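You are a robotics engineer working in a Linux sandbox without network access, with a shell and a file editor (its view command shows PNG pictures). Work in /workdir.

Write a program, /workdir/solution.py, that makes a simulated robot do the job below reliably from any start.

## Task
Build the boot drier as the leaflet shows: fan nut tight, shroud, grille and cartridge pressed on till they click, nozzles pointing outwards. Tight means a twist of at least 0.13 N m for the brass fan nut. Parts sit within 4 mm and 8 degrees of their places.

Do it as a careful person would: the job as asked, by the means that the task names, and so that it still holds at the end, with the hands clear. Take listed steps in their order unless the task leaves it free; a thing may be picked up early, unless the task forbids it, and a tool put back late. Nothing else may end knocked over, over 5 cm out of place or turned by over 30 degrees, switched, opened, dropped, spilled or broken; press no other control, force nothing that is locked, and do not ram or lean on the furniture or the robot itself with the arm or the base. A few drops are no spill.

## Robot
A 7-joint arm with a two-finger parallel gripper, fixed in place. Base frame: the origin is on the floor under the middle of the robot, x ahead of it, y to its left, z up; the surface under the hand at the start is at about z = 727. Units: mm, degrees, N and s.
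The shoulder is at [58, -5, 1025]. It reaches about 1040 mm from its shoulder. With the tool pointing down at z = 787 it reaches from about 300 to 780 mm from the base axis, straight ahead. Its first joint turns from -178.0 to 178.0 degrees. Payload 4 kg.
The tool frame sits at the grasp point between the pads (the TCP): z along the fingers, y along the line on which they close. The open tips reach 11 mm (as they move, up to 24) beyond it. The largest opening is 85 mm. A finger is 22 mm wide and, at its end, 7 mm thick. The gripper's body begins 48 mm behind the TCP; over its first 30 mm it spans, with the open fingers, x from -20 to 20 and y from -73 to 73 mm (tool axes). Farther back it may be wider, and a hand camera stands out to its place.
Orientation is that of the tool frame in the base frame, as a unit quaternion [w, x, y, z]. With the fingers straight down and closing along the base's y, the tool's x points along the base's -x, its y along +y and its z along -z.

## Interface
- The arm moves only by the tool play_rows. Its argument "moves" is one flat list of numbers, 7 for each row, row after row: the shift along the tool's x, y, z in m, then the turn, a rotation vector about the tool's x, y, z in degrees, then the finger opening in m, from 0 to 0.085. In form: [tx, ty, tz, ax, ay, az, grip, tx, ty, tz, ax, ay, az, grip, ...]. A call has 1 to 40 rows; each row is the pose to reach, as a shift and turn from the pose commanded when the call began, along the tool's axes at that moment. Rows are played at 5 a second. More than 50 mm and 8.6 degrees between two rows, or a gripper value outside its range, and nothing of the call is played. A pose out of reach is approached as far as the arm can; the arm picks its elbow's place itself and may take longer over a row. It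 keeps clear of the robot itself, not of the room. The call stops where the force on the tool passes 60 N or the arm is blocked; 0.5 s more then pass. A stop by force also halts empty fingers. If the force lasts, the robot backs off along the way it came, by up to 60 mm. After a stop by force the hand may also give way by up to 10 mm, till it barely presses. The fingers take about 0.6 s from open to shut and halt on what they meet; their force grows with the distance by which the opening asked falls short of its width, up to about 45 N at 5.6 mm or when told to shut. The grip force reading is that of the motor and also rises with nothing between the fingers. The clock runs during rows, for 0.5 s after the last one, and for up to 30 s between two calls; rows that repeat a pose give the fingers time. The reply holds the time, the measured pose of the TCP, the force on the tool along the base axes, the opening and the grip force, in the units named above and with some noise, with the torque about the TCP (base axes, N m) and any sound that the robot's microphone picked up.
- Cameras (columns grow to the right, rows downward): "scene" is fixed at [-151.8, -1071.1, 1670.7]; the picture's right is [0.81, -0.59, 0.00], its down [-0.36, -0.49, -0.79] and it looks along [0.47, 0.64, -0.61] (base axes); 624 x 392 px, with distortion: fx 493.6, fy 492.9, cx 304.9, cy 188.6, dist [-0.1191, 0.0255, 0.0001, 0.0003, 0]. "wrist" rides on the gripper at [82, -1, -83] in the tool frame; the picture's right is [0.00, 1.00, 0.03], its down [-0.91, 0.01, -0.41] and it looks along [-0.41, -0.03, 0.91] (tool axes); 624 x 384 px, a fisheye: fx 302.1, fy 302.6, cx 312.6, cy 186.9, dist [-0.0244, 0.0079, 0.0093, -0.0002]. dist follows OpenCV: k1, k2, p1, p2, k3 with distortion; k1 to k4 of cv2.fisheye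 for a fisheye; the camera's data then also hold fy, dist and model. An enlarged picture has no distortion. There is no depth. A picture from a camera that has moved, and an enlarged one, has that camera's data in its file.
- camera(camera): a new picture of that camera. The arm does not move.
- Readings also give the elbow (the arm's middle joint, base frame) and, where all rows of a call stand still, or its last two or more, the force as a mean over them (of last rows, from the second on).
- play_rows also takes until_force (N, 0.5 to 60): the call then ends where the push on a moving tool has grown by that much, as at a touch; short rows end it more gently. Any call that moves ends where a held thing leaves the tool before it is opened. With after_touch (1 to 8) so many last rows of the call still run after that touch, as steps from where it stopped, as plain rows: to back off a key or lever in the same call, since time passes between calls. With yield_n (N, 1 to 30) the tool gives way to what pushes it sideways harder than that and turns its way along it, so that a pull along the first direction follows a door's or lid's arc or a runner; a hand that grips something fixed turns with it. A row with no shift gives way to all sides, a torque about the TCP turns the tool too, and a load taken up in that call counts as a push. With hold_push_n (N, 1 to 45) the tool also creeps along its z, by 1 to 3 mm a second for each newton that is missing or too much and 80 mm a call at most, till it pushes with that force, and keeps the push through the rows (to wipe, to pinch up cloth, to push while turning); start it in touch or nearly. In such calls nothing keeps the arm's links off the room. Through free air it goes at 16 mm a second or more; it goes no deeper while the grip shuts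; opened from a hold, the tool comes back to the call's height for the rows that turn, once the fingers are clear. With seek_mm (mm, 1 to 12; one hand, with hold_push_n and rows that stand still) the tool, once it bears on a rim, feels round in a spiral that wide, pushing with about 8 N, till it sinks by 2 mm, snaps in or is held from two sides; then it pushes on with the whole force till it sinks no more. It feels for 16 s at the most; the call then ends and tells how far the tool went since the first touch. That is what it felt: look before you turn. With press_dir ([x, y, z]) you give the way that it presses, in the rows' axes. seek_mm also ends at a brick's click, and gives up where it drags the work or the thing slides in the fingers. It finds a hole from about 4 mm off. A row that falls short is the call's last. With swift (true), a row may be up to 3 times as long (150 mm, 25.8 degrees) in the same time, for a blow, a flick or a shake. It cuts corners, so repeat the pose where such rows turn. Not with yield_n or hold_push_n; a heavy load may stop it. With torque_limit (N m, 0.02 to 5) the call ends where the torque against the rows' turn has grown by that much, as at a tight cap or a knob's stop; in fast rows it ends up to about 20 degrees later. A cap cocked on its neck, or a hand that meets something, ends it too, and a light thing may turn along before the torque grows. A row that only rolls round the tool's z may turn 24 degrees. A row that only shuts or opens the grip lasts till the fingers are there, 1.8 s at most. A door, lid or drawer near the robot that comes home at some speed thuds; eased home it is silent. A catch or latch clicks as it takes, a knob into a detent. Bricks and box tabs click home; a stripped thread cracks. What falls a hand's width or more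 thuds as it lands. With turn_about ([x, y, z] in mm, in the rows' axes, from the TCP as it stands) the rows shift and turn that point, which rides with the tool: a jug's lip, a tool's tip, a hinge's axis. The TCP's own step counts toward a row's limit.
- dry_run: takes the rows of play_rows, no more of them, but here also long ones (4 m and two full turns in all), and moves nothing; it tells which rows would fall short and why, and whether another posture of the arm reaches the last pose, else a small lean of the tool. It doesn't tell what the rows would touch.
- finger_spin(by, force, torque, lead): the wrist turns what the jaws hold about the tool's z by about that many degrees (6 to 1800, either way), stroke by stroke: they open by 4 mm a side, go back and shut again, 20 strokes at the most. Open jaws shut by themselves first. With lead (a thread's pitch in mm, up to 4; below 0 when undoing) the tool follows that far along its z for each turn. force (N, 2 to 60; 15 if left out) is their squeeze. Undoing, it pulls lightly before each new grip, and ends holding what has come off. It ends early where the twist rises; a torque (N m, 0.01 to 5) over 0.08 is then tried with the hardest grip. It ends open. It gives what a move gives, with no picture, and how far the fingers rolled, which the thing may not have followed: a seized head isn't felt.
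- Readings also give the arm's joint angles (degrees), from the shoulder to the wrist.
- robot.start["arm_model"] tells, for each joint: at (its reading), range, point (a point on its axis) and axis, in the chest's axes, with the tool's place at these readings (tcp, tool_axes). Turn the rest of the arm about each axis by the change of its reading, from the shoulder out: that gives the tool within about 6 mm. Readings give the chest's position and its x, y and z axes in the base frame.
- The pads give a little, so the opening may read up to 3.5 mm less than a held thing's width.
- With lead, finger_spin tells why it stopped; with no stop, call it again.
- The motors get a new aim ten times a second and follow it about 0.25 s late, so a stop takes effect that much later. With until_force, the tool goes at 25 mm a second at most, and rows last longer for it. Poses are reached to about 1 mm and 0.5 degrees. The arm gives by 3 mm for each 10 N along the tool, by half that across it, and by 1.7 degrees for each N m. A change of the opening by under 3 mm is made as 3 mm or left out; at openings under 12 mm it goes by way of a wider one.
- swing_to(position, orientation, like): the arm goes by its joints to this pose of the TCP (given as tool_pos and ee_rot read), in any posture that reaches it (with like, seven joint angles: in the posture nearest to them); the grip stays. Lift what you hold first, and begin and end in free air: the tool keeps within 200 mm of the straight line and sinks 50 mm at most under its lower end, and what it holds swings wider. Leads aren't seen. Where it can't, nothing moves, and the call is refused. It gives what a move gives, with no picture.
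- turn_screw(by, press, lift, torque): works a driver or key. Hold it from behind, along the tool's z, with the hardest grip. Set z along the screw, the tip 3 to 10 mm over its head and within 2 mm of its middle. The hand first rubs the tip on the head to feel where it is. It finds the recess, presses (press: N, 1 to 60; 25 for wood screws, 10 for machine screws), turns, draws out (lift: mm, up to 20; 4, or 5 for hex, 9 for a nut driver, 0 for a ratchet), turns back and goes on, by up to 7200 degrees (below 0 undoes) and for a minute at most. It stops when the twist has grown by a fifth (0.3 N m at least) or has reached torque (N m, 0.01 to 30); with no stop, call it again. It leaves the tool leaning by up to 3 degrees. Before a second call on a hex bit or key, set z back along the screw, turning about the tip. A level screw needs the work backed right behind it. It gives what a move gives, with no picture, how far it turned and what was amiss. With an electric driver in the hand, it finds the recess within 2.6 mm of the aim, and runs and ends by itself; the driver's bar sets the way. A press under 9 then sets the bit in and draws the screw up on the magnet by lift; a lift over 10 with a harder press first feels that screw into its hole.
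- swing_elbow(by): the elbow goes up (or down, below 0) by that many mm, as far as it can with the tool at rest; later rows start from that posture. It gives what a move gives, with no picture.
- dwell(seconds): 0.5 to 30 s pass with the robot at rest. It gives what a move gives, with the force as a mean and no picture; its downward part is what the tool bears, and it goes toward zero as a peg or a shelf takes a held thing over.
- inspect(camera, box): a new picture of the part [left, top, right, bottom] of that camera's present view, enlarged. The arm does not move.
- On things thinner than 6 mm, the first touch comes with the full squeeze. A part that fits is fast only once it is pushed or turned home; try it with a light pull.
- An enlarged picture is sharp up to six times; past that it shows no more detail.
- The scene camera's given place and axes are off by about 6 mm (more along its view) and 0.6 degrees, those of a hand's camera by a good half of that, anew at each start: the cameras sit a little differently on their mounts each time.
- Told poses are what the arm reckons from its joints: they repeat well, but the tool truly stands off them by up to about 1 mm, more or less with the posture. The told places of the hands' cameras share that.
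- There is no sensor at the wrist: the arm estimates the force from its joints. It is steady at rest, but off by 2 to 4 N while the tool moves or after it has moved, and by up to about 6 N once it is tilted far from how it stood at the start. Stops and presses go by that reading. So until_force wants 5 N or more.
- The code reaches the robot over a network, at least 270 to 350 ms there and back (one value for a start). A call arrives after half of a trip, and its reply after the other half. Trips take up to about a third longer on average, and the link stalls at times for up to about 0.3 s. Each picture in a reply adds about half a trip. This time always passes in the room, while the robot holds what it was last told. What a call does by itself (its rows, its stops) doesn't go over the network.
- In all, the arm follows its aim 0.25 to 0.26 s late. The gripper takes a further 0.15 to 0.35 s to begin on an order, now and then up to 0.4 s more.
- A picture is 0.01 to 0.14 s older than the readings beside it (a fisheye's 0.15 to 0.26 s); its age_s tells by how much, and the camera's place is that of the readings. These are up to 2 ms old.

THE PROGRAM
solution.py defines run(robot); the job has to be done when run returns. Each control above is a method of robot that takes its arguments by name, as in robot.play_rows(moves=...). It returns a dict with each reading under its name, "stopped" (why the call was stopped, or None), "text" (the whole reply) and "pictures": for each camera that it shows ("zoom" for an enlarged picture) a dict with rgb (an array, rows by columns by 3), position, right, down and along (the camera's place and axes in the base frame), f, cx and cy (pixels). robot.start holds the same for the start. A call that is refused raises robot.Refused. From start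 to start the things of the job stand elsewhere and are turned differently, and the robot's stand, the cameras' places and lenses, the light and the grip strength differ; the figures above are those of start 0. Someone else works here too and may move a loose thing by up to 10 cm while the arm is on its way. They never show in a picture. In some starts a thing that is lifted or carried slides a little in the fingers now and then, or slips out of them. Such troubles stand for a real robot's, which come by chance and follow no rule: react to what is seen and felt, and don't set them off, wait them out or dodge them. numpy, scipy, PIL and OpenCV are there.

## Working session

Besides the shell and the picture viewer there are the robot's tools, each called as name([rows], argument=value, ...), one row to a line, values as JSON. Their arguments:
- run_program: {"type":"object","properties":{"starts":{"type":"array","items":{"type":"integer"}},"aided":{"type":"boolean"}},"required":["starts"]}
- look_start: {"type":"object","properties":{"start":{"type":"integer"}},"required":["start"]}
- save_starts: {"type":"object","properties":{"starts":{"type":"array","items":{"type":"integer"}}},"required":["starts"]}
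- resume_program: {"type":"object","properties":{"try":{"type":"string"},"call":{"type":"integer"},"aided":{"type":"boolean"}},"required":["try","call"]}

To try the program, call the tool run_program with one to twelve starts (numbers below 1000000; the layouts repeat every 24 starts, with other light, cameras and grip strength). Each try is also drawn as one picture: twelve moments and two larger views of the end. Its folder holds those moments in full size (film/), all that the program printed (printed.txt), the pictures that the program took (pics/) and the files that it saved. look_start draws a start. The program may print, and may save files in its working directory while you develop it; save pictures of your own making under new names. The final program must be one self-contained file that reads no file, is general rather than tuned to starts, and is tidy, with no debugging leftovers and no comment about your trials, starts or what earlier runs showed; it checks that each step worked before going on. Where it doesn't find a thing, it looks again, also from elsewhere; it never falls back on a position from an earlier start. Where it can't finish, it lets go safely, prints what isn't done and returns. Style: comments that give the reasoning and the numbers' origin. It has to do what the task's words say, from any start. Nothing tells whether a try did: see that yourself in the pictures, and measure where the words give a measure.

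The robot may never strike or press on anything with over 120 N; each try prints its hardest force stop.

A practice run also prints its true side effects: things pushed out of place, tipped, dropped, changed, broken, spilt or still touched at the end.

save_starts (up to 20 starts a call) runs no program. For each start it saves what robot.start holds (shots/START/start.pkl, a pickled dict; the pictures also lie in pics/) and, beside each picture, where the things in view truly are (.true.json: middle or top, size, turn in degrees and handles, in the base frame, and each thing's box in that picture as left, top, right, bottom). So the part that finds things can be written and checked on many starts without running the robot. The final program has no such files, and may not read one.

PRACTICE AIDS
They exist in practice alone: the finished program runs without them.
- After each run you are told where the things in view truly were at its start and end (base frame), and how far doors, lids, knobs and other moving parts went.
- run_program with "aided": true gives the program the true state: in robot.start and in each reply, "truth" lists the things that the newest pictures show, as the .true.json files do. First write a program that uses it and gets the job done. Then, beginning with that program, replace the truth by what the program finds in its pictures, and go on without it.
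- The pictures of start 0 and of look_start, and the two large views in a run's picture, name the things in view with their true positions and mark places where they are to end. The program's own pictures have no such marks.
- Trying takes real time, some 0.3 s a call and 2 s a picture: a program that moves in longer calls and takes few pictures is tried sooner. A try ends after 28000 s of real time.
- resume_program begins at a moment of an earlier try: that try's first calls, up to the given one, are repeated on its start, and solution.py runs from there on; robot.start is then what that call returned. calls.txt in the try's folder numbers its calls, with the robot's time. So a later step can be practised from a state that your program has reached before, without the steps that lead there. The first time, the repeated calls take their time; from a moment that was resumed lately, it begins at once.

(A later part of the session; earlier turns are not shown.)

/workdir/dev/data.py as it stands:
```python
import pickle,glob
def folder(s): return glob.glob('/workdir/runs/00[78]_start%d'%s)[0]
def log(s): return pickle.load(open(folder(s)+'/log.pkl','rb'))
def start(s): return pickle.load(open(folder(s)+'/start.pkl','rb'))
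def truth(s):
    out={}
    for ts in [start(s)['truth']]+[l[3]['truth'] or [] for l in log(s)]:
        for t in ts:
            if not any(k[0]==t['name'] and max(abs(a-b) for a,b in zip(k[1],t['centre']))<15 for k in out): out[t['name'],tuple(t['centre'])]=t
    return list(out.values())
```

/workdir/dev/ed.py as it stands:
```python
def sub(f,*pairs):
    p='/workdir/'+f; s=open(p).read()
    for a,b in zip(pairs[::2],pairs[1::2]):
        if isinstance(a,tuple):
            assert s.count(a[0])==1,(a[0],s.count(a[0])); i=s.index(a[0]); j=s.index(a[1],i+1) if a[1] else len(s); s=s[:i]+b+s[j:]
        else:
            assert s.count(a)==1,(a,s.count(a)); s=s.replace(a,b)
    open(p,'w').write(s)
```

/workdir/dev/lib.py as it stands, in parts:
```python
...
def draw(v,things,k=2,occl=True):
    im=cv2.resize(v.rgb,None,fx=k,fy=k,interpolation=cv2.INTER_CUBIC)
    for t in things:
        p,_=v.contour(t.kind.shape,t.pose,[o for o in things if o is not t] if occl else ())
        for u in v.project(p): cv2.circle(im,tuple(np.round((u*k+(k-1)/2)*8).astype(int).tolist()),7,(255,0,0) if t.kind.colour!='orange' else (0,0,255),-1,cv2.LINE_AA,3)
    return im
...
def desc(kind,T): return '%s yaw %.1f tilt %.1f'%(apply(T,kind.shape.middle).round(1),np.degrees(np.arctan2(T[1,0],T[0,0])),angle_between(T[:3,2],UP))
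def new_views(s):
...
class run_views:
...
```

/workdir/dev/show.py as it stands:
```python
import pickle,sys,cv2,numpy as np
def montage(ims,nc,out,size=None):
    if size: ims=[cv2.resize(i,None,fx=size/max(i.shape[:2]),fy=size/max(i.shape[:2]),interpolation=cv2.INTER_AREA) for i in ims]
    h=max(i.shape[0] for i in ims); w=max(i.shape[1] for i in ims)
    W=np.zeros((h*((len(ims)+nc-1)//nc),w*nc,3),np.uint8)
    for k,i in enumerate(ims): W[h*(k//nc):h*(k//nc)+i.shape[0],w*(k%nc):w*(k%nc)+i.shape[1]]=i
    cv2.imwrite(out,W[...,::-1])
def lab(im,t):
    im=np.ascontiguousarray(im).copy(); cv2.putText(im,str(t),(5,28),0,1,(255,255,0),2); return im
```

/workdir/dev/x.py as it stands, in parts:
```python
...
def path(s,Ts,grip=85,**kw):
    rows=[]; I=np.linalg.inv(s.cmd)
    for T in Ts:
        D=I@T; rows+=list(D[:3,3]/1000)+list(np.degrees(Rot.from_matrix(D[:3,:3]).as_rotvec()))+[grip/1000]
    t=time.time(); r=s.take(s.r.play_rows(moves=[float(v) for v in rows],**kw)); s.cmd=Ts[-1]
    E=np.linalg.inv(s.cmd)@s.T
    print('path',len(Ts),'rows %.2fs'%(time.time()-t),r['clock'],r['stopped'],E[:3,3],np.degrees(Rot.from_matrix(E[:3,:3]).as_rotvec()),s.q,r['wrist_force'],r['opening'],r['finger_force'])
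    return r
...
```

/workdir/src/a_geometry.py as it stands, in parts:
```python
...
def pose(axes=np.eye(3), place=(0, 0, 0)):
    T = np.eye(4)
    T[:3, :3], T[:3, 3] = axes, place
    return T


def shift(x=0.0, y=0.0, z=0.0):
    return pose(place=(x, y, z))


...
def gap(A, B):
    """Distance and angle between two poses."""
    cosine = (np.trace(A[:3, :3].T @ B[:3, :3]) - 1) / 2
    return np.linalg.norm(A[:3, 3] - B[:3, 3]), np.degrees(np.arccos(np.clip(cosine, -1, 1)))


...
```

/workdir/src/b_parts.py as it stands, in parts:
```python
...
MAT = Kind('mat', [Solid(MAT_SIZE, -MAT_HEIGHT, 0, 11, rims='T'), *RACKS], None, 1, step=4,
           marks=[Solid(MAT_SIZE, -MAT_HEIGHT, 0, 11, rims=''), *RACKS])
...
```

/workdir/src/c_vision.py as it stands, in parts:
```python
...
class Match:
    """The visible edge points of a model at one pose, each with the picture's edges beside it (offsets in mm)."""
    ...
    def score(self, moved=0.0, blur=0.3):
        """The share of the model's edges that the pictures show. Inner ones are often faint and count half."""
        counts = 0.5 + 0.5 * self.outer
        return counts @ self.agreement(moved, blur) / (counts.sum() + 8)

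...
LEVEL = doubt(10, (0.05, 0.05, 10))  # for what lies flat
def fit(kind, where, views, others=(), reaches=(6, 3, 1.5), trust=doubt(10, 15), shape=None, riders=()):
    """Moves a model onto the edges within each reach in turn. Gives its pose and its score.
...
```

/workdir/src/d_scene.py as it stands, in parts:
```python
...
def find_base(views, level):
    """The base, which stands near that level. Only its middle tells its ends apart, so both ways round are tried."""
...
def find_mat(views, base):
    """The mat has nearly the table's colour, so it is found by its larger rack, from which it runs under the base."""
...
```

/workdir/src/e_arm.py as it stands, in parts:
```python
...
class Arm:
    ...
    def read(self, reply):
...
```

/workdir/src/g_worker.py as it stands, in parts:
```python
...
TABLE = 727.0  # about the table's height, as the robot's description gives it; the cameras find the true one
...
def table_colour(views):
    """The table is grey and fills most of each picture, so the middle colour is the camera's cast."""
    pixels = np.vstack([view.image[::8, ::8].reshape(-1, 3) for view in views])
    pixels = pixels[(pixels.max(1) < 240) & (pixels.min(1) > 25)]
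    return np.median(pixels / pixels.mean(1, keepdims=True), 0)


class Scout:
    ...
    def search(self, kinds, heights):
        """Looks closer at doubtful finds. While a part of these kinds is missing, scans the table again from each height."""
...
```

View /workdir/m.png

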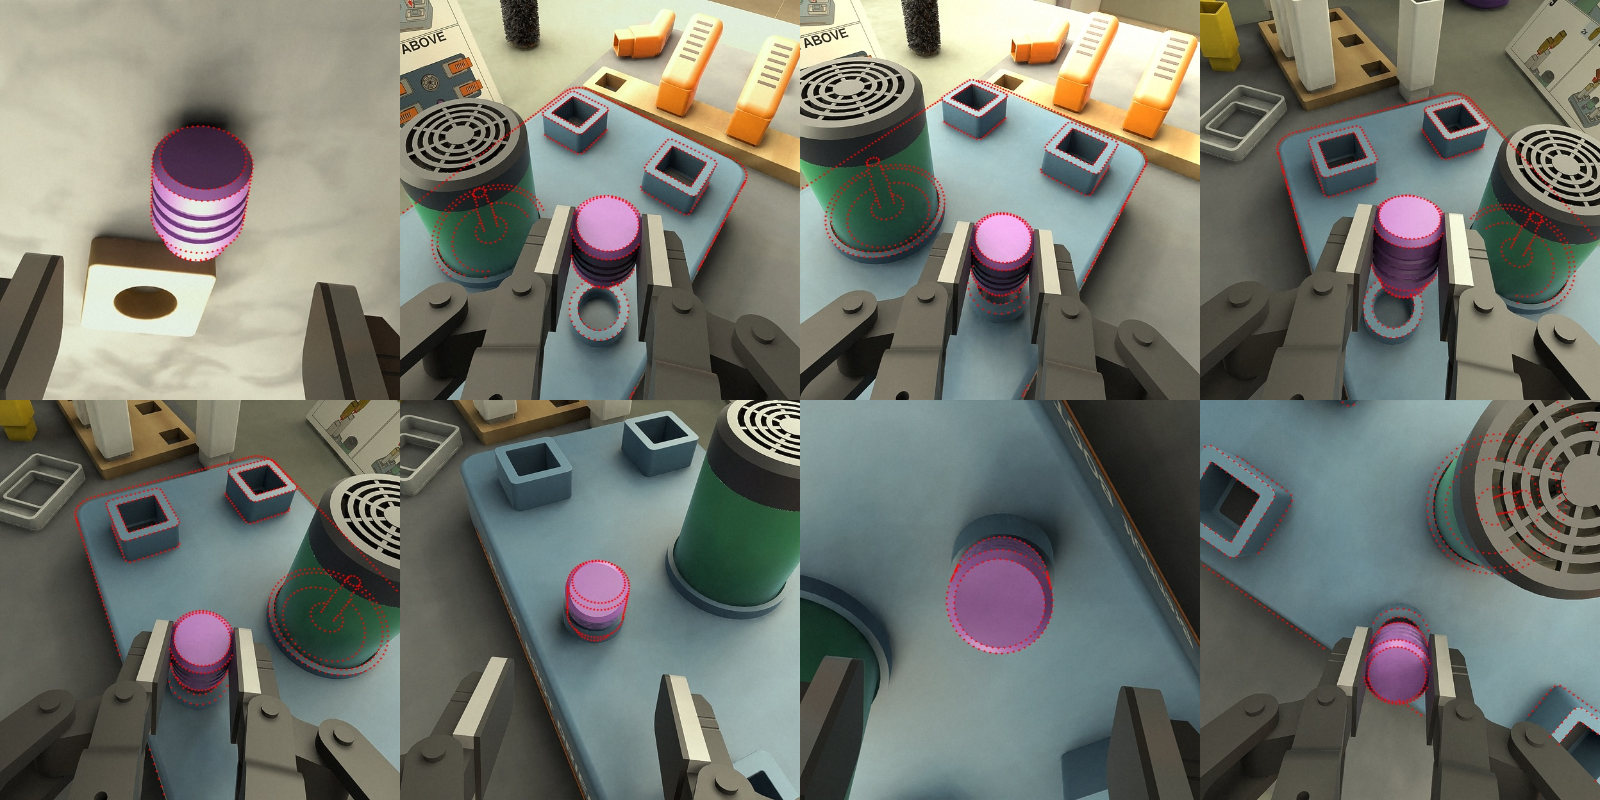

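```bash
cd /workdir; cat > dev/car.py <<'E'
import sys,glob,re
kind=sys.argv[2]
for d in sorted(glob.glob('/workdir/runs/%s*'%sys.argv[1])):
    L=open(d+'/out.txt').read().splitlines(); plans=[(int(l.split()[0][1:]),l) for l in L if re.match(r'#\d+ \S+ plan',l)]
    M=[l for l in open(d+'/moves.txt').read().splitlines() if l[:1].isdigit()]
    for (a,l),(b,_) in zip(plans,plans[1:]+[(10**6,'')]):
        if 'plan '+kind in l and l.endswith('base'):
            out=''; z0=None
            for i,m in enumerate(M):
                n=int(m.split()[0])
                if a<n<b and ("'until_force': 8" in m or ('hold_push' in m and "_n': 3," not in m)):
                    z=lambda m:eval(re.search(r'-> (\[.*?\])',m)[1]); F=eval(re.search(r'F (\[.*?\])',m)[1])
                    if 'until' in m: z0=z(M[i-1]); out+=' |%d'%n
                    out+=' %s %.1f(%.1f) F%.0f%s'%('T' if 'until' in m else 'S' if 'seek' in m else 'P',z0[2]-z(m)[2],((z0[0]-z(m)[0])**2+(z0[1]-z(m)[1])**2)**.5,F[2],' snap' if 'snap' in m else '')
            print(d.split('/')[-1],'lean',l.split()[-4],out)
E
python dev/car.py 02[14] cartridge | cut -c1-250
```

```text
021_start100 lean 7.46  |368 T 7.2(0.3) F2 P 12.3(0.6) F44 snap
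021_start101 lean 74.68  |448 T 8.5(0.2) F4 P 14.3(0.2) F45 snap
021_start102 lean 0.09  |378 T 5.0(1.6) F1 S 6.6(1.9) F7 |391 T 5.0(1.2) F2 P 12.2(8.9) F45 |426 T 9.7(1.5) F2 P 15.7(12.4) F4 snap
021_start103 lean 74.81  |371 T 5.2(0.3) F2 S 8.2(0.5) F7 P 14.2(0.8) F45 snap
021_start104 lean 11.88  |463 T 6.5(1.9) F2 P 9.9(2.3) F4 |498 T 9.4(0.2) F2 P 16.9(5.8) F3 snap
021_start106 lean 59.5  |377 T 2.3(0.6) F2 S 8.7(3.5) F2 P 12.8(3.4) F44 snap
021_start97 lean 71.53  |355 T 7.5(0.9) F2 P 16.0(2.9) F46 snap
021_start98 lean 67.55  |383 T 4.7(0.6) F2 S 5.9(1.8) F10 P 12.1(1.9) F44 snap
024_start108 lean 74.94  |416 T 13.6(0.5) F7 snap
024_start110 lean 59.92  |495 T 7.5(0.4) F-0 P 14.6(1.0) F44 snap
024_start111 lean 75.01  |436 T 4.8(0.8) F2 S 5.0(1.9) F3 |454 T 5.9(0.9) F2 S 6.6(1.3) F11 |468 T 3.9(0.7) F2
024_start111 lean 67.53  |528 T 4.4(0.3) F3 S 4.9(3.0) F2 |544 T 2.9(0.3) F2
024_start111 lean 0.09  |602 T 4.2(0.5) F2 S 5.7(0.5) F9 |614 T 4.5(0.3) F2 S 4.8(1.4) F3 |627 T 3.4(0.3) F7
024_start111 lean 0.07  |686 T 4.1(0.9) F3 S 5.9(0.9) F9 |700 T 3.4(0.4) F2 S 5.7(0.3) F8 P 12.8(0.3) F46 snap
024_start112 lean 67.55  |417 T 4.3(0.2) F3 S 7.4(2.7) F11 |434 T 3.4(0.2) F2 S 5.7(1.6) F7 |451 T 3.5(0.5) F0
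024_start112 lean 67.62  |512 T 5.1(0.5) F3 S 6.9(1.7) F10 |524 T 3.7(0.3) F7
024_start112 lean 0.12  |586 T 3.6(0.2) F4 S 4.6(1.0) F4 |598 T 3.7(0.4) F3 S 5.8(0.8) F10 |610 T 2.9(0.7) F8
024_start112 lean 0.11  |670 T 4.3(0.4) F4 S 6.4(0.6) F12 |683 T 3.4(0.4) F4 S 5.2(0.4) F9 |697 T 3.3(0.3) F1
024_start112 lean 7.55  |758 T 3.9(0.2) F3 S 7.2(2.6) F0 P 12.7(1.9) F45 snap
024_start113 lean 67.52  |415 T 4.3(0.8) F4 S 6.0(4.9) F5 |439 T 3.1(1.0) F4 S 3.4(1.4) F3 |455 T 4.3(0.7) F7
024_start113 lean 59.96  |516 T 5.0(0.5) F2 S 7.7(8.2) F8 P 26.7(8.3) F46
024_start113 lean 14.93  |566 T 4.8(0.9) F3 S 6.0(5.8) F4 |578 T 4.6(1.0) F2 S 5.2(3.3) F4 |591 T 2.8(0.7) F0
024_start113 lean 0.07  |649 T 3.9(0.3) F3 S 4.4(3.4) F3 |661 T 5.1(0.6) F3 S 5.9(6.7) F4 |673 T 3.5(0.1) F2
024_start113 lean 0.1  |729 T 4.8(0.4) F2 S 5.8(6.8) F5 |741 T 2.4(0.7) F2 S 5.0(2.9) F10 |754 T 4.2(0.6) F6
024_start113 lean 0.07  |810 T 4.0(0.3) F3 S 4.9(5.6) F5 |822 T 3.6(0.1) F3 S 5.6(0.7) F10 |834 T 3.1(0.5) F6
024_start114 lean 52.49  |469 T 7.0(0.8) F2 P 13.3(0.3) F45 snap
024_start116 lean 51.61  |399 T 9.3(0.3) F1 P 18.6(1.6) F44 snap
024_start117 lean 67.58  |391 T 9.1(0.4) F5 P 15.2(2.6) F46 snap
024_start119 lean 74.98  |450 T 8.8(0.4) F-3 P 14.8(0.1) F44 snap
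```

```bash
cd /workdir; python dev/car.py 02[14] shroud | cut -c10-150; python dev/car.py 02[14] grille | cut -c10-150; grep -h pressed runs/02[14]*/out.txt; sed -n '/def press/,/^    def [a-z]*(/p' src/e_arm.py; sed -n '/def relax/,/^$/p' src/e_arm.py
```

```text
100 lean 0.09 
100 lean 0.09  |280 T 10.3(0.6) F6 P 11.6(0.4) F46 snap
101 lean 0.99  |396 T 8.8(0.6) F9 P 31.9(2.6) F45 snap
102 lean 7.42  |293 T 8.9(0.5) F5 P 10.1(0.6) F44 snap
103 lean 7.29  |296 T 9.4(0.4) F3 snap
104 lean 3.47  |327 T 9.2(0.6) F7 P 10.5(1.1) F46 snap
106 lean 1.2  |288 T 8.6(0.2) F9 P 9.8(0.3) F45 snap
107 lean 0.06  |251 T 5.7(0.4) F4 P 10.3(0.3) F44 snap
97 lean 11.02  |300 T 9.9(0.9) F6 P 11.8(0.6) F4 snap
98 lean 0.07  |272 T 8.6(0.1) F9 P 39.4(5.5) F44 snap
108 lean 0.11 
108 lean 0.11  |289 T 9.3(0.6) F6 P 11.1(3.3) F44 snap
110 lean 0.09  |384 T 9.3(0.3) F2 P 10.7(0.4) F45 snap
111 lean 0.02  |356 T 9.5(0.5) F7 P 10.6(0.0) F46 snap
112 lean 0.08  |302 T 9.4(0.5) F7 P 10.8(0.4) F45 snap
113 lean 0.1  |339 T 9.2(0.5) F6 P 32.1(3.3) F45 snap
114 lean 0.09  |393 T 8.3(0.4) F2 P 9.9(0.1) F45 snap
116 lean 1.0  |282 T 9.3(0.4) F8 P 34.8(3.8) F45 snap
117 lean 0.08  |269 T 9.0(0.1) F8 P 10.3(0.3) F44 snap
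119 lean 0.03  |368 T 8.7(0.3) F-0 P 10.3(0.5) F45 snap
100 lean 37.4  |394 T 7.3(0.6) F8 P 9.0(0.6) F44 snap
101 lean 0.99  |474 T 9.0(0.1) F1 snap
102 lean 7.42  |449 T 8.4(0.4) F1 snap
103 lean 22.28  |399 T 8.0(0.8) F6 P 11.4(6.7) F4 snap
104 lean 4.08  |521 T 3.8(0.3) F-0 S 7.8(3.6) F6 P 9.0(3.6) F46 snap
98 lean 29.94  |411 T 7.9(0.3) F11 P 17.4(1.0) F46 |426 T 8.6(0.5) F10 P 11.2(1.3) F45 snap
108 lean 7.39  |388 T 9.0(1.0) F6 snap
110 lean 37.41  |432 T 8.0(1.1) F5 P 9.8(0.8) F45 snap
111 lean 22.5  |407 T 7.9(0.8) F7 P 8.9(0.8) F45 snap
112 lean 52.43  |389 T 8.1(0.4) F7 P 9.8(0.4) F45 snap
113 lean 7.39  |390 T 10.2(0.3) F-7 snap
114 lean 0.09  |442 T 4.8(0.2) F1 S 9.4(0.5) F1 snap
116 lean 29.02  |371 T 9.5(0.4) F6 snap
117 lean 29.91  |363 T 8.0(0.7) F6 P 9.2(0.7) F45 snap
119 lean 44.97  |419 T 7.9(0.1) F0 P 10.2(0.3) F45 snap
#428 1009s/1138 pressed -3.15 ['snap']
#500 1164s/1240 pressed -2.99 ['snap']
#428 1010s/1162 pressed -0.78 ['snap']
    def press(self, way, force, seconds=3, wriggle=0, about=UP, **options):
        """Pushes along a direction with a force, and then eases off, which also brings the aim back to the tool.

        Meanwhile it can turn to and fro by `wriggle` degrees about a point, which frees a part that jams.
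        """
        own_way, angles = (way @ self.aim[:3, :3]).round(4).tolist(), wriggle * np.sin(np.linspace(0, 2 * np.pi, 5 * seconds))
        self.play([turn_about(about, angle * way) @ self.aim for angle in angles], hold_push_n=min(force, 45), press_dir=own_way, **options)
        if force > 45 and not self.heard_click():  # more than the robot holds by itself; the arm gives 0.7 mm for each N
            self.line(shift(*way * 0.7 * (force - 45)) @ self.aim, 5, until_force=force - 45)
        self.play([self.aim] * 12, hold_push_n=3, press_dir=own_way)  # less would be lost in the reading's error
        self.aim = self.pose

    def relax(self):
    def relax(self):
        """Brings the aim back to where the tool has been held up, so that it doesn't spring on when it lets go."""
        if gap(self.aim, self.pose)[0] > 1.2:
            self.play([self.pose])
```

```bash
cd /workdir; cat src/d_scene.py
```

```text
# ---------------------------------------------------------------------------
# The scene: what is known of the things on the table.
# ---------------------------------------------------------------------------

# Scores of a match. A thing that is there gets 0.5 to 0.85; clutter seldom gets more than 0.35.
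SURE, LIKELY = 0.55, 0.38
# The room in which strangers are mapped: its lowest corner (z over the mat), its cells and their number.
MAP_CORNER, MAP_CELL, MAP_SIZE = np.array([0, -900, 10]), np.array([15, 15, 30]), (84, 121, 16)
TALLEST_STRANGER = 12  # layers of the map, or 340 mm


def levelled(kind, where, within):
    """The pose laid flat on the nearest face, if that lies within so many degrees."""
    up = where[2, :3]
    faces = [*np.eye(3), *-np.eye(3)] if kind.folds else [UP, -UP, unit(up * (1, 1, 0))]
    face = max(faces, key=lambda f: f @ up)
    if angle_between(face, up) > within:
        return where
    return turn_about(apply(where, kind.shape.middle), aligning(where[:3, :3] @ face, UP)) @ where


def credit(thing, views, others):
    """From 0 to 1: whether the thing has its kind's colour all over, and more than one view shows most of it."""
    suits, skin = [np.zeros(1)], thing.skin[::3]
    for view in views:
        if view.covers(thing.middle, 0):
            x, y = view.project(skin[view.shows(skin, others)]).round().astype(int).T
            bright = view.image[y, x].mean(1) / np.median(view.image[::16, ::16])
            shade = {'light': ramp(bright, 0.7, 1.1), 'dark': ramp(bright, 1.3, 0.9)}.get(thing.kind.colour, 1)
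            suits.append(view.likeness(thing.kind.colour)[y, x] * shade)
    suits = np.concatenate(suits)
    return ramp(suits.mean(), 0.4, 0.75) * ramp(len(suits) / len(skin), 0.2, 1.5)


def overlap(a, b):
    """Whether two things claim the same room."""
    apart = np.linalg.norm(a.middle - b.middle)
    return apart < 15 or apart < a.kind.shape.radius + b.kind.shape.radius and np.mean(a.distance(b.skin) < -1) > 0.04


def best_rough(kind, poses, views):
    """The pose that suits views best which may be some mm off, as a thing; None if none does."""
    found = [Thing(kind, where, Match(kind, where, views, (), 8).score(blur=3)) for where in poses]
    return max((thing for thing in found if thing.score > LIKELY), key=lambda thing: thing.score, default=None)


def find_base(views, level):
    """The base, which stands near that level. Only its middle tells its ends apart, so both ways round are tried."""
    poses = []
    for _, where, view in proposals(BASE, views, [], level + DECK, lean=40)[:3]:
        for yaw in (0, 180):
            start, _ = in_depth(BASE, levelled(BASE, where, 50) @ turn(z=yaw), view.eye, views, (), 60)
            poses.append(fit(BASE, start, views, (), (20, 12, 8, 4))[0])
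    return best_rough(BASE, poses, views)


def find_mat(views, base):
    """The mat has nearly the table's colour, so it is found by its larger rack, from which it runs under the base."""
    poses = []
    for _, where, view in proposals(RACK, views, [], base.pose[2, 3] + RACK.shape.middle[2], lean=40)[:4]:
        where, _ = in_depth(RACK, levelled(RACK, where, 50), view.eye, views, (), 20)
        where, _ = fit(RACK, where, views, (), (12, 8, 4), LEVEL)
        where = min((where @ turn_about(RACK.shape.middle, (0, 0, yaw)) for yaw in (0, 180)), key=lambda T: gap(T, base.pose)[0])
        poses.append(fit(MAT, where, views, (), (15, 10, 6), LEVEL)[0])
    return best_rough(MAT, poses, views)


class Scene:
    def __init__(self, mat, base):
        self.mat, self.base, self.parts = mat, base, []
        self.strangers = np.full(MAP_SIZE, 100.0)
        self.hints = []  # finds that were too poor to be believed
        self.lost = []  # parts as they were last believed to be, before they went missing
        self.failures = []  # poses of the tool at which a grip went wrong

    @property
    def level(self):
        return self.mat.pose[2, 3]

    def things(self, *but):
        return [thing for thing in (self.mat, self.base, *self.parts) if thing not in but]

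    def loose(self, kind):
        return [part for part in self.parts if part.kind is kind and not part.built_in]

    def doubtful(self):
        return [part for part in self.parts if part.score < SURE and not part.built_in]

    def missing(self, kind):
        return kind.count - sum(part.kind is kind for part in self.parts)

    def forget(self, part):
        self.parts.remove(part)
        self.lost.append(part)

    def move(self, thing, where):
        """Corrects a thing's pose. The base takes along all that is on it."""
        for part in [part for part in self.parts if thing is self.base and self.on_base(part)]:
            part.pose = where @ inverse(thing.pose) @ part.pose
        thing.pose = where

    def over_base(self, points):
        return np.all(np.abs(apply(inverse(self.base.pose), points)[..., :2]) < BASE.shape.bounds[1][:2] + 10, -1)

    def on_base(self, part):
        return self.over_base(part.middle) and apply(inverse(self.base.pose), part.skin)[:, 2].min() > DECK - 10

    def height(self, points):
        """How far points are from the mat or the table."""
        slab = MAT.shape.solids[0]
        return np.minimum(slab.own_distance(apply(slab.into @ inverse(self.mat.pose), points)),
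                          points[..., 2] - self.level + MAT_HEIGHT)

    def from_mat(self, points):
        """How far points lie beside the mat."""
        return length(np.maximum(np.abs(apply(inverse(self.mat.pose), points)[..., :2]) - np.divide(MAT_SIZE, 2), 0))

    def holes(self, things):
        """The poses in which a spigot can stand: in the racks, in the base's sockets and in the ducts among these things."""
        return [*(self.mat.pose @ RACK_HOLES), *(self.base.pose @ SOCKETS @ shift(z=SOCKET_TOP - SPIGOT)),
                *(duct.pose @ shift(z=duct.kind.height - SPIGOT) for duct in things if duct.kind in (LONG, SHORT))]

    def footing(self, thing, others):
        """1 if the thing can rest where it is seen, 0 if nothing known props it up, -1 if it is sunk in."""
        skin = thing.skin
        clear = self.height(skin)
        if clear.min() < -4:
            return -1
        if any(gap(hole, thing.pose)[0] < 6 for hole in self.holes(others)):
            return 1
        for other in others:
            if np.linalg.norm(other.middle - thing.middle) < other.kind.shape.radius + thing.kind.shape.radius:
                clear = np.minimum(clear, other.distance(skin))
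        if np.mean(clear < -4) > 0.03:
            return -1
        feet = skin[clear < 3.5, :2].astype(np.float32)
        return int(len(feet) > 0 and cv2.pointPolygonTest(cv2.convexHull(feet), skin.mean(0)[:2].tolist(), True) > -6)

    def best_of(self, kind, rough, views, others):
        """Fits several rough poses of one thing and gives the thing that explains the most, if any."""
        starts, radius = [], kind.shape.radius
        for where, eye in rough:
            # A thing's outline looks much alike from its two ends.
            flipped = where @ turn_about(kind.shape.middle, (180, 0, 0))
            for start in (levelled(kind, where, 25), levelled(kind, flipped, 25), where):
                if start[2, 2] > 0.99 or start[:3, 2] @ where[:3, 2] > 0 or len(starts) == 1:
                    if not any(np.all(np.less(difference(kind, start, s), (radius / 4, 10))) for s, _ in starts):
                        starts.append((start, eye))
            if len(starts) >= 10:
                break
        # A rough pose may be sunk into what it lies on, so that must not hide it yet.
        parts, ranked = [o for o in others if o.kind not in (MAT, BASE)], []
        for start, eye in starts:
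            where, score = in_depth(kind, start, eye, views, parts, 24)
            flat = np.allclose(levelled(kind, where, 25), where)
            sunk = -min(self.height(apply(where, kind.shape.corners)).min(), 0)
            ranked.append((score + 0.08 * flat - 0.015 * sunk, where, flat))
        ranked.sort(key=lambda r: -r[0])
        most, best, fitted = -np.inf, None, []
        for score, where, flat in ranked[:6]:
            if score < max(0.28, 0.7 * ranked[0][0]):
                break
            trust = doubt(10, (0.5, 0.5, 15) if flat else 15)
            where, _ = fit(kind, where, views, parts, (radius / 7 + 1, radius / 10 + 1), trust)
            if any(np.all(np.less(difference(kind, where, other), (1.5, 3))) for other in fitted):
                continue
            fitted.append(where)
            if kind is NUT and where[2, 2] < 0:  # its two ends are alike
                where = where @ turn_about(kind.shape.middle, (180, 0, 0))
            thing = Thing(kind, *fit(kind, where, views, others, (radius / 10 + 1, radius / 20 + 1, 2)))
            footing = self.footing(thing, others)
            evidence = Match(kind, thing.pose, views, others, 2).evidence() * (1 if footing else 0.6)
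            thing.score = (thing.score - 0.1 * (1 - footing)) * credit(thing, views, others)
            if footing >= 0 and evidence > most:
                most, best = evidence, thing
        return best

    def in_holes(self, kind, views, others):
        """The things that stand in holes, where too little of their outline shows for a search."""
        for hole in self.holes(others) if kind in PEGS else ():
            poses = [hole @ turn(z=90 * k) for k in range(4 // kind.folds)]
            scores = [Match(kind, where, views, others, 6).score(blur=2.5) for where in poses]
            if max(scores) > 0.3:
                thing = Thing(kind, *fit(kind, poses[np.argmax(scores)], views, others, (6, 4, 2), doubt(2, 3)))
                thing.score *= credit(thing, views, others)
                yield thing

    def admit(self, thing):
        """Takes in a new find unless a better one claims its room, or its kind has enough better ones."""
        rivals = [part for part in self.parts if overlap(thing, part)]
        if thing.score > LIKELY and all(thing.score > rival.score and not rival.built_in for rival in rivals):
            self.parts = [part for part in self.parts if part not in rivals] + [thing]
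            if self.missing(thing.kind) < 0:
                self.parts.remove(min(self.loose(thing.kind), key=lambda part: part.score))
            self.lost = [part for part in self.lost if self.missing(part.kind)]
        elif thing.score > LIKELY / 3 and not rivals:
            self.hints.append(thing)

    def find(self, kind, views, level, within):
        """Searches the views for things of a kind that lie about at a level, while any is missing or doubtful."""
        def wanted():
            return self.missing(kind) + sum(part.kind is kind for part in self.doubtful())

        for thing in self.in_holes(kind, views, self.things(*self.doubtful())) if wanted() else ():
            self.admit(thing)
        if not wanted():
            return
        rough, tries, known = [], 8 + 4 * wanted(), self.things(*self.doubtful())
        for _, where, view in proposals(kind, views, known, level + 0.7 * kind.shape.middle[2], within=within):
            way = apply(where, kind.shape.middle) - view.eye
            lowest = np.min(kind.shape.skin @ where[2, :3]) + where[2, 3]
            rough.append((shift(*way * (level - lowest) / way[2]) @ where, view.eye))
        spots = np.reshape([apply(where, kind.shape.middle)[:2] for where, _ in rough], (-1, 2))
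        left = np.ones(len(rough), bool)
        while left.any() and tries > 0 and wanted():
            group = left & (np.linalg.norm(spots - spots[left][0], axis=1) < 0.4 * kind.shape.radius + 4)
            left &= ~group
            thing = self.best_of(kind, itertools.compress(rough, group), views, self.things(*self.doubtful()))
            tries -= 1 if thing else 0.25
            if thing:
                self.admit(thing)

    def update(self, views, within):
        """Measures anew the loose parts that two of the views show, forgets those that are gone and seeks the rest."""
        for part in [part for part in self.parts if not part.built_in]:
            others = self.things(part)
            if sum(view.shows(part.skin[::5], others).mean() > 0.7 for view in views) >= 2:
                part.pose, score = fit(part.kind, part.pose, views, others, (5, 3, 2), doubt(3, 4))
                part.score = (score - 0.1 * (1 - self.footing(part, others))) * credit(part, views, others)
                if part.score < LIKELY:
                    self.forget(part)
        for height, kind in itertools.product((0, DECK), PARTS):
            self.find(kind, views, self.level + height, self.over_base if height else within)

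    def bare(self, view):
        """A mask of what is surely no stranger: the kit, and the table as far as it runs from the mat with no edge."""
        x, y = view.project(view.eye + 100 * loose_edges(view, None, [self.mat])[0]).round().astype(int).T
        known = view.silhouettes(self.things())
        fences = known.copy()
        fences[y, x] = 1
        _, labels, facts, _ = cv2.connectedComponentsWithStats(1 - cv2.dilate(fences, None, iterations=4), connectivity=4)
        ring = apply(self.mat.pose, outline(np.divide(MAT_SIZE, 2) + 25, 30, 5)[0] - MAT_HEIGHT * UP)
        x, y = view.project(ring[view.shows(ring)]).round().astype(int).T
        table = np.bincount(labels[y, x], view.likeness('grey')[y, x], len(facts)) > 5
        table &= facts[:, cv2.CC_STAT_AREA] > 3000
        table[0] = False
        bare = cv2.dilate(table[labels].astype(np.uint8), None, iterations=5) | cv2.dilate(known, None, iterations=12)
        return bare > cv2.dilate(view.silhouettes([]), None, iterations=13)

    def map_strangers(self, views):
        """Carves out the room that the leaflet and other things may fill: all that no view looks through."""
        points = np.indices(MAP_SIZE).reshape(3, -1).T * MAP_CELL + MAP_CORNER + self.level * UP
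        covered, seen, free = np.zeros((3, len(points)), bool)
        for view in views:
            inside = np.flatnonzero(view.shows(points) & (points[:, 2] < view.eye[2] - 100))
            shown = inside[view.shows(points[inside], self.things(self.mat))]
            x, y = view.project(points[shown]).round().astype(int).T
            covered[inside], seen[shown], free[shown[self.bare(view)[y, x]]] = True, True, True
        # Things stand on the table, so all is free above a free point. Between the mat and the robot stands nothing.
        filled = (seen | ~covered).reshape(MAP_SIZE) & ~np.logical_or.accumulate(free.reshape(MAP_SIZE), 2)
        corners = np.vstack([apply(self.mat.pose, MAT.shape.corners)[:, :2], (0, 500), (0, -500)])
        beyond = np.ones(MAP_SIZE[1::-1], np.uint8)
        cv2.fillConvexPoly(beyond, cv2.convexHull(((corners - MAP_CORNER[:2]) / MAP_CELL[:2]).round().astype(np.int32)), 0)
        filled = ndimage.binary_opening(filled & (beyond.T > 0)[..., None], np.ones((2, 2, 1)))
        filled[..., TALLEST_STRANGER:] = False
        outside, inside = (ndimage.distance_transform_edt(f, MAP_CELL) for f in (~filled, filled))
        self.strangers = outside - np.maximum(inside - MAP_CELL[0], 0) - MAP_CELL[0] / 2

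    def from_strangers(self, points):
        """How far points are from where something may be. A lost part counts as long as it is not found elsewhere."""
        cells = (points - MAP_CORNER - self.level * UP) / MAP_CELL
        mapped = ndimage.map_coordinates(self.strangers, cells.T, order=1, mode='nearest')
        return np.min([mapped, *(part.distance(points) for part in self.lost)], 0)

    def in_the_open(self, points):
        """Which points lie near the mat and not within a tall stranger: the leaflet is full of pictures of parts."""
        return (self.from_mat(points) < 250) & (self.from_strangers(points * (1, 1, 0) + (self.level + 130) * UP) > -13)
```

```bash
cd /workdir/dev; cat > t9.py <<'E'
from lib import *
V=run_views('024_start115'); print(len(V))
for i in (3,26,50):
    v=V[i]; print([(t.kind.name,desc(t.kind,t.pose),t.score) for t in v.things])
ims=[cv2.resize(draw(V[i],V[3].things,1),(400,400),interpolation=cv2.INTER_AREA) for i in (0,1,2,10,18,19,20,22)]
cv2.imwrite('/workdir/m.png',np.vstack([np.hstack(ims[:4]),np.hstack(ims[4:])])[...,::-1])
E
OMP_NUM_THREADS=1 python t9.py
```

```text
78
[]
[('mat', '[566.1  75.1 744.9] yaw -84.2 tilt 0.1', np.float64(0.22885035094702977)), ('base', '[650.   29.7 790. ] yaw 105.7 tilt 0.1', np.float64(0.8067184432546809))]
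[('mat', '[573.   75.  745.3] yaw -84.0 tilt 0.1', np.float64(0.4854041541363304)), ('base', '[656.1  31.  788.4] yaw 105.7 tilt 1.3', np.float64(0.8054509664988129))]
```

View /workdir/m.png

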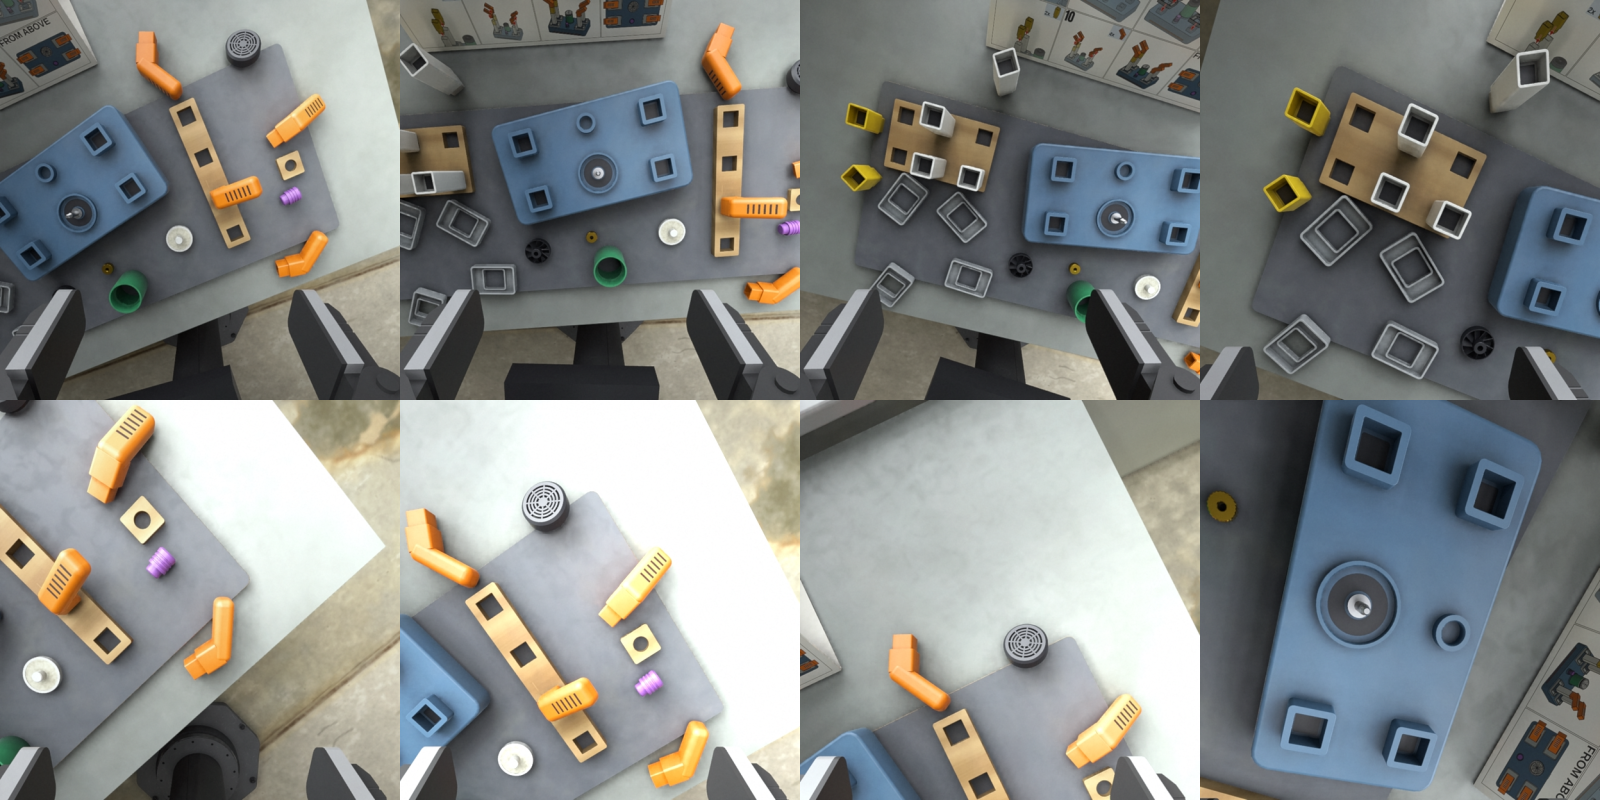

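```bash
cd /workdir/dev; cat > t9.py <<'E'
from lib import *
V=run_views('024_start115')
ims=[draw(V[i],V[26].things,1) for i in (1,10,19)]
cv2.imwrite('/workdir/m.png',np.hstack(ims)[...,::-1])
E
OMP_NUM_THREADS=1 python t9.py; sed -n '/^# The mat carries/,/^$/p' ../src/b_parts.py;  sed -n '/^def calibrate/,/^def /p' ../src/c_vision.py
```

```text
# The mat carries three wooden racks. Its frame lies in its top face, 12 mm over the table.
MAT_SIZE, MAT_HEIGHT = (884, 349), 12.0
DUCT_RACK, NOZZLE_RACK = shift(-312.5, 90), shift(247.5, 12.5)
DUCT_HOLES = [DUCT_RACK @ shift(x, y) for x in (-70, 0, 70) for y in (-35, 35)]
NOZZLE_HOLES = [NOZZLE_RACK @ shift(y=y) for y in (-112.5, -37.5, 37.5, 112.5)]
RACK_HOLES = DUCT_HOLES + NOZZLE_HOLES

def calibrate(scene, views, error):
    """Finds how the camera truly sits on its mount: only then do views from far and near agree on the mat and the base."""
    things, drift = (scene.mat, scene.base), np.zeros(18)
    trust = linalg.block_diag(LEVEL, doubt(20, 5), doubt((4, 4, 6), 0.5))
    for reach in (12, 10, 8, 6, 4, 3, 3, 2, 1.5):
        matches = [Match(t.kind, t.pose, views, scene.things(t), reach, t.kind.shape if reach > 6 else t.kind.marks) for t in things]
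        both = matches[0].joined(matches[1:])
        lever = np.radians(np.cross(both.points - both.frames[:, :3, 3], both.across))
        mount = np.hstack([-np.einsum('nij,ni->nj', both.frames[:, :3, :3], v) for v in (both.across, lever)])
        slopes = np.c_[linalg.block_diag(*(match.slopes for match in matches)), mount]
        change = both.solve(slopes, reach * np.array([0.5, 0.5, 0.4, 0.3, 0.25, 0.2]), trust, drift)
        for thing, match, own in zip(things, matches, change.reshape(3, 6)):
            thing.pose, thing.score = moved(thing.pose, match.pivot, own), match.score()
        error, drift = error @ shift(*change[12:15]) @ turn(*change[15:]), drift + change
        for view in views:
            view.frame = view.told @ error
    return error


@functools.lru_cache(None)
def templates(kind, lean):
```

View /workdir/m.png

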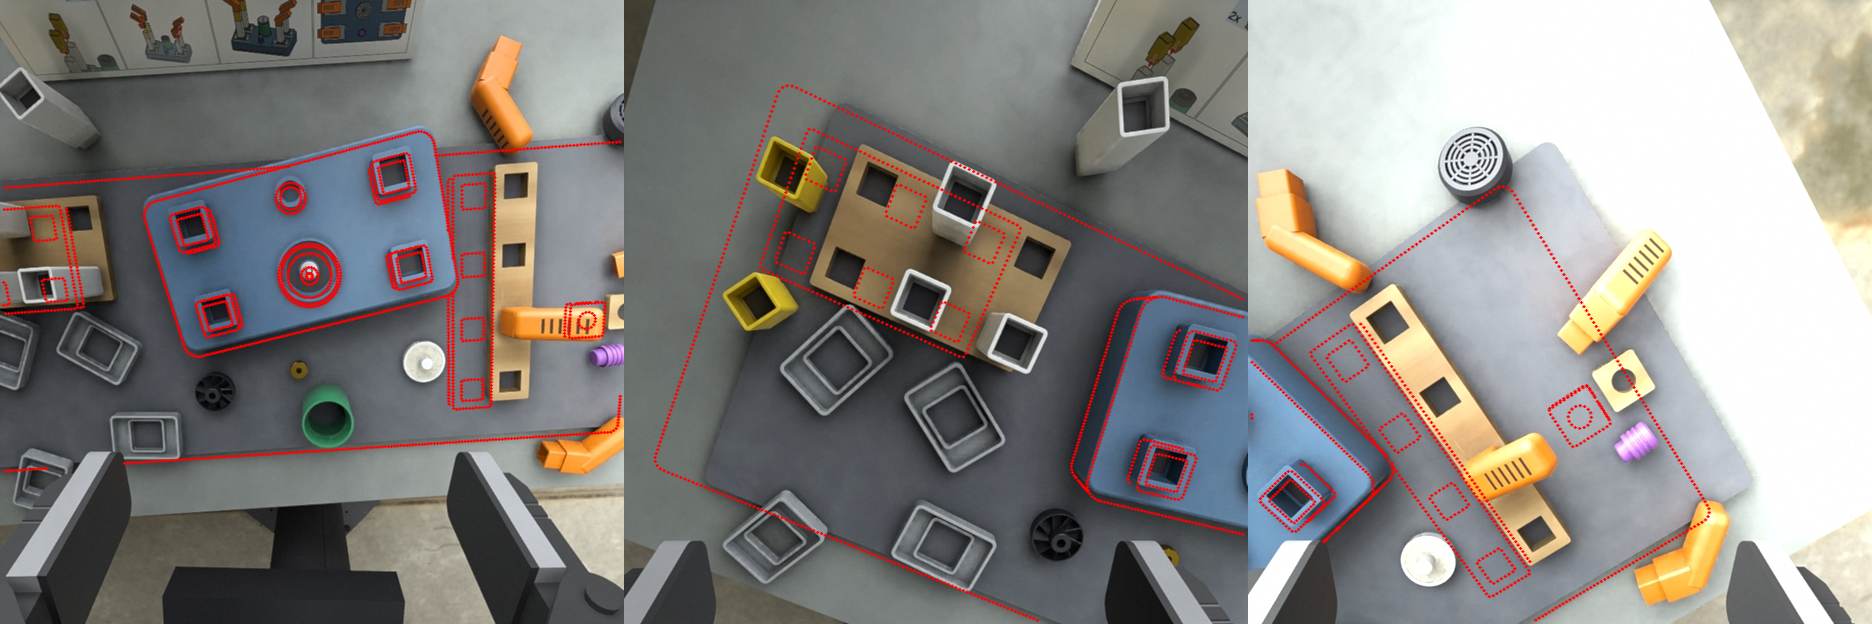

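```bash
cd /workdir/dev; sed -n '/^class Match/,/^def calibrate/p' ../src/c_vision.py; grep -n 'RACK\b\|^MAT ' -A2 ../src/b_parts.py | tail -12
```

```text
class Match:
    """The visible edge points of a model at one pose, each with the picture's edges beside it (offsets in mm)."""

    def __init__(self, kind, where, views, others, reach, shape=None):
        self.pivot = apply(where, kind.shape.middle)
        parts = [[np.zeros((0, *size)) for size in ((3,), (3,), (), (), (4, 4), (6,), (6,), (6,))]]
        for view in views:
            if view.covers(self.pivot, 0.7 * kind.shape.radius):
                parts.append(view.edges_beside(shape or kind.shape, where, others, kind.colour, reach))
        self.gather(filter(None, parts))

    def gather(self, parts):
        self.columns = [np.concatenate(column) for column in zip(*parts)]
        self.points, self.across, self.outer, self.pixel, self.frames, self.offsets, self.weights, self.pulls = self.columns
        # How each point moves across its edge as the thing shifts (mm) and turns (degrees) about its middle.
        self.slopes = np.c_[self.across, np.radians(np.cross(self.points - self.pivot, self.across))]

    def joined(self, others):
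        """This match and some others, as if all were of one thing."""
        whole = copy.copy(self)
        whole.gather(match.columns for match in (self, *others))
        return whole

    def agreement(self, moved=0.0, blur=0.3):
        """For each point: how well it lies on an edge."""
        width = np.hypot(blur, 0.8 * self.pixel)[:, None]
        return np.max(self.weights * np.exp(-0.5 * ((self.offsets - np.reshape(moved, (-1, 1))) / width) ** 2), 1)

    def score(self, moved=0.0, blur=0.3):
        """The share of the model's edges that the pictures show. Inner ones are often faint and count half."""
        counts = 0.5 + 0.5 * self.outer
        return counts @ self.agreement(moved, blur) / (counts.sum() + 8)

    def evidence(self):
        """Grows with each point on an edge and falls with each that finds none: this compares rival poses."""
        return np.sum(self.agreement() - 0.2 - 0.15 * self.outer)

    def solve(self, slopes, blurs, trust, drift):
        """The change that brings the points onto edges, drawn ever more narrowly to the nearest ones.

        `trust` is the information matrix of what was known before, `drift` the change made since.
        """
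        change = np.zeros(slopes.shape[1])
        for blur in blurs:
            width = np.hypot(blur, 0.5 * self.pixel)
            pull = self.pulls * np.exp(-0.5 * ((self.offsets - (slopes @ change)[:, None]) / width[:, None]) ** 2)
            total = pull.sum(1) + 1e-9
            # Neighbours on one edge err alike, so about four of them make one measurement.
            weight = total / (total + 0.3) / width ** 2 / 4
            change = np.linalg.solve(slopes.T @ (slopes * weight[:, None]) + trust,
                                     slopes.T @ (weight * np.sum(pull * self.offsets, 1) / total) - trust @ drift)
        return change


def moved(where, pivot, change):
    where = shift(*change[:3]) @ turn_about(pivot, change[3:6]) @ where
    return shift(*where[:3, 3]) @ turn(*rotation_vector(where))  # built anew, so that rounding errors don't pile up


def doubt(shifts, turns, axes=np.eye(3), lever=(0, 0, 0)):
    """The information matrix for these standard deviations along and about some axes, at a lever from the middle."""
    there = np.eye(6)
    there[:3, 3:] = np.radians(np.cross(np.eye(3), lever)).T
    scaled = np.kron(np.eye(2), axes.T) @ there / np.r_[np.broadcast_to(shifts, 3), np.broadcast_to(turns, 3)][:, None]
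    return scaled.T @ scaled


LEVEL = doubt(10, (0.05, 0.05, 10))  # for what lies flat


def fit(kind, where, views, others=(), reaches=(6, 3, 1.5), trust=doubt(10, 15), shape=None, riders=()):
    """Moves a model onto the edges within each reach in turn. Gives its pose and its score.

    `riders` are pairs of a kind and a pose on the model: things that move with it, and whose edges count too.
    """
    drift, score = np.zeros(6), 0.0
    for reach in reaches:
        group = [Thing(rider, where @ offset) for rider, offset in riders]
        match = Match(kind, where, views, [*others, *group], reach, shape).joined(
            Match(thing.kind, thing.pose, views, [Thing(kind, where), *others, *set(group) - {thing}], reach) for thing in group)
        change = match.solve(match.slopes, reach * np.array([0.5, 0.5, 0.4, 0.3, 0.25, 0.2, 0.15]), trust, drift)
        where, drift, score = moved(where, match.pivot, change), drift + change, match.score(match.slopes @ change)
    return where, score


def best_fit(kind, starts, *details):
    return max((fit(kind, start, *details) for start in starts), key=lambda found: found[1])


def calibrate(scene, views, error):
85:DUCT_RACK, NOZZLE_RACK = shift(-312.5, 90), shift(247.5, 12.5)
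86:DUCT_HOLES = [DUCT_RACK @ shift(x, y) for x in (-70, 0, 70) for y in (-35, 35)]
87:NOZZLE_HOLES = [NOZZLE_RACK @ shift(y=y) for y in (-112.5, -37.5, 37.5, 112.5)]
88-RACK_HOLES = DUCT_HOLES + NOZZLE_HOLES
89-
--
96:RACK = Kind('duct rack', rack_solids((186.6, 116.6), 14, DUCT_RACK, DUCT_HOLES), 'wood', 2)
97:RACKS = [*RACK.shape.solids, *rack_solids((46.6, 271.6), 18, NOZZLE_RACK, NOZZLE_HOLES),
98-         Solid(41, 0, 10, 3, 20.4, 10.2, 'TBt', shift(387.5, -25))]
99:MAT = Kind('mat', [Solid(MAT_SIZE, -MAT_HEIGHT, 0, 11, rims='T'), *RACKS], None, 1, step=4,
100-           marks=[Solid(MAT_SIZE, -MAT_HEIGHT, 0, 11, rims=''), *RACKS])
101-
```

```bash
cd /workdir; cp -r src old/src024; python - <<'E'
import sys; sys.path.insert(0,'dev')
from ed import sub
sub('src/d_scene.py', """        poses.append(fit(MAT, where, views, (), (15, 10, 6), LEVEL)[0])
""", """        # The rack's rows of holes, and the ducts in them, can put that find off by a good part of the rack's size.
        for x, y in ((1, 0), (0, 0.7), (0.5, 0)):
            where = max((where @ shift(x * far, y * far) for far in range(-120, 121, 10)),
                        key=lambda T: Match(MAT, T, views, (), 12).score(blur=4))
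        poses.append(fit(MAT, where, views, (), (15, 10, 6), LEVEL)[0])
""")
E
cd dev; cat > t9.py <<'E'
from lib import *
from multiprocessing import Pool
_b=best_rough
def best_rough(kind,poses,views):
    t=_b(kind,poses,views)
    if kind is MAT: OUT.append(' '.join('%.2f/%.0f'%(Match(kind,w,views,(),8).score(blur=3),gap(w,t.pose)[0] if t else -1) for w in poses))
    return t
def one(d):
    global OUT; OUT=[]
    if '011' in d: vs=new_views(int(d.split('start')[1]))[0]['first']
    else: vs=run_views(d)[0:3]
    w=table_colour(vs)
    for v in vs: v.white,v.colours,v.frame=w,{},v.told
    b=find_base(vs,TABLE+12); t=time.time(); m=find_mat(vs,b)
    return d,round(b.score,2),OUT,round(time.time()-t),m and m.pose[:3,3].round()
D=[d.split('/')[-1] for d in sorted(glob.glob('/workdir/runs/02[14]*')+glob.glob('/workdir/runs/018*'))][::-1]
for r in Pool(2).imap(one,D): print(*r,flush=True)
E
OMP_NUM_THREADS=1 python t9.py
```

```text
024_start119 0.81 [] 7 [ 546. -101.  754.]
024_start117 0.82 [] 7 [549.   3. 752.]
024_start116 0.78 [] 7 [ 562. -109.  750.]
024_start115 0.82 [] 8 [579.  27. 743.]
024_start114 0.82 [] 7 [ 555. -102.  753.]
024_start113 0.79 [] 8 [631. -53. 747.]
024_start112 0.84 [] 7 [ 607. -150.  746.]
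024_start111 0.8 [] 8 [603. -72. 736.]
024_start110 0.75 [] 7 [ 584. -196.  746.]
024_start108 0.8 [] 8 [543. -76. 748.]
021_start98 0.82 [] 8 [ 576. -155.  730.]
021_start97 0.75 [] 8 [585. -38. 748.]
021_start107 0.78 [] 8 [553. -41. 744.]
021_start106 0.78 [] 8 [567.  -4. 753.]multiprocessing.pool.RemoteTraceback: 
"""
Traceback (most recent call last):
  File "/workdir/dev/t9.py", line 11, in one
    else: vs=run_views(d)[0:3]
             ~~~~~~~~~^^^
  File "/workdir/dev/lib.py", line 50, in __init__
    f=open(glob.glob('/workdir/runs/*%s'%d)[-1]+'/views.pkl','rb'); s.Z=[]; s.c={}
FileNotFoundError: [Errno 2] No such file or directory: '/workdir/runs/021_start105/views.pkl'
"""

The above exception was the direct cause of the following exception:

Traceback (most recent call last):
  File "/workdir/dev/t9.py", line 17, in <module>
    for r in Pool(2).imap(one,D): print(*r,flush=True)
             ~~~~~~~~~~~~^^^^^^^
FileNotFoundError: [Errno 2] No such file or directory: '/workdir/runs/021_start105/views.pkl'
```

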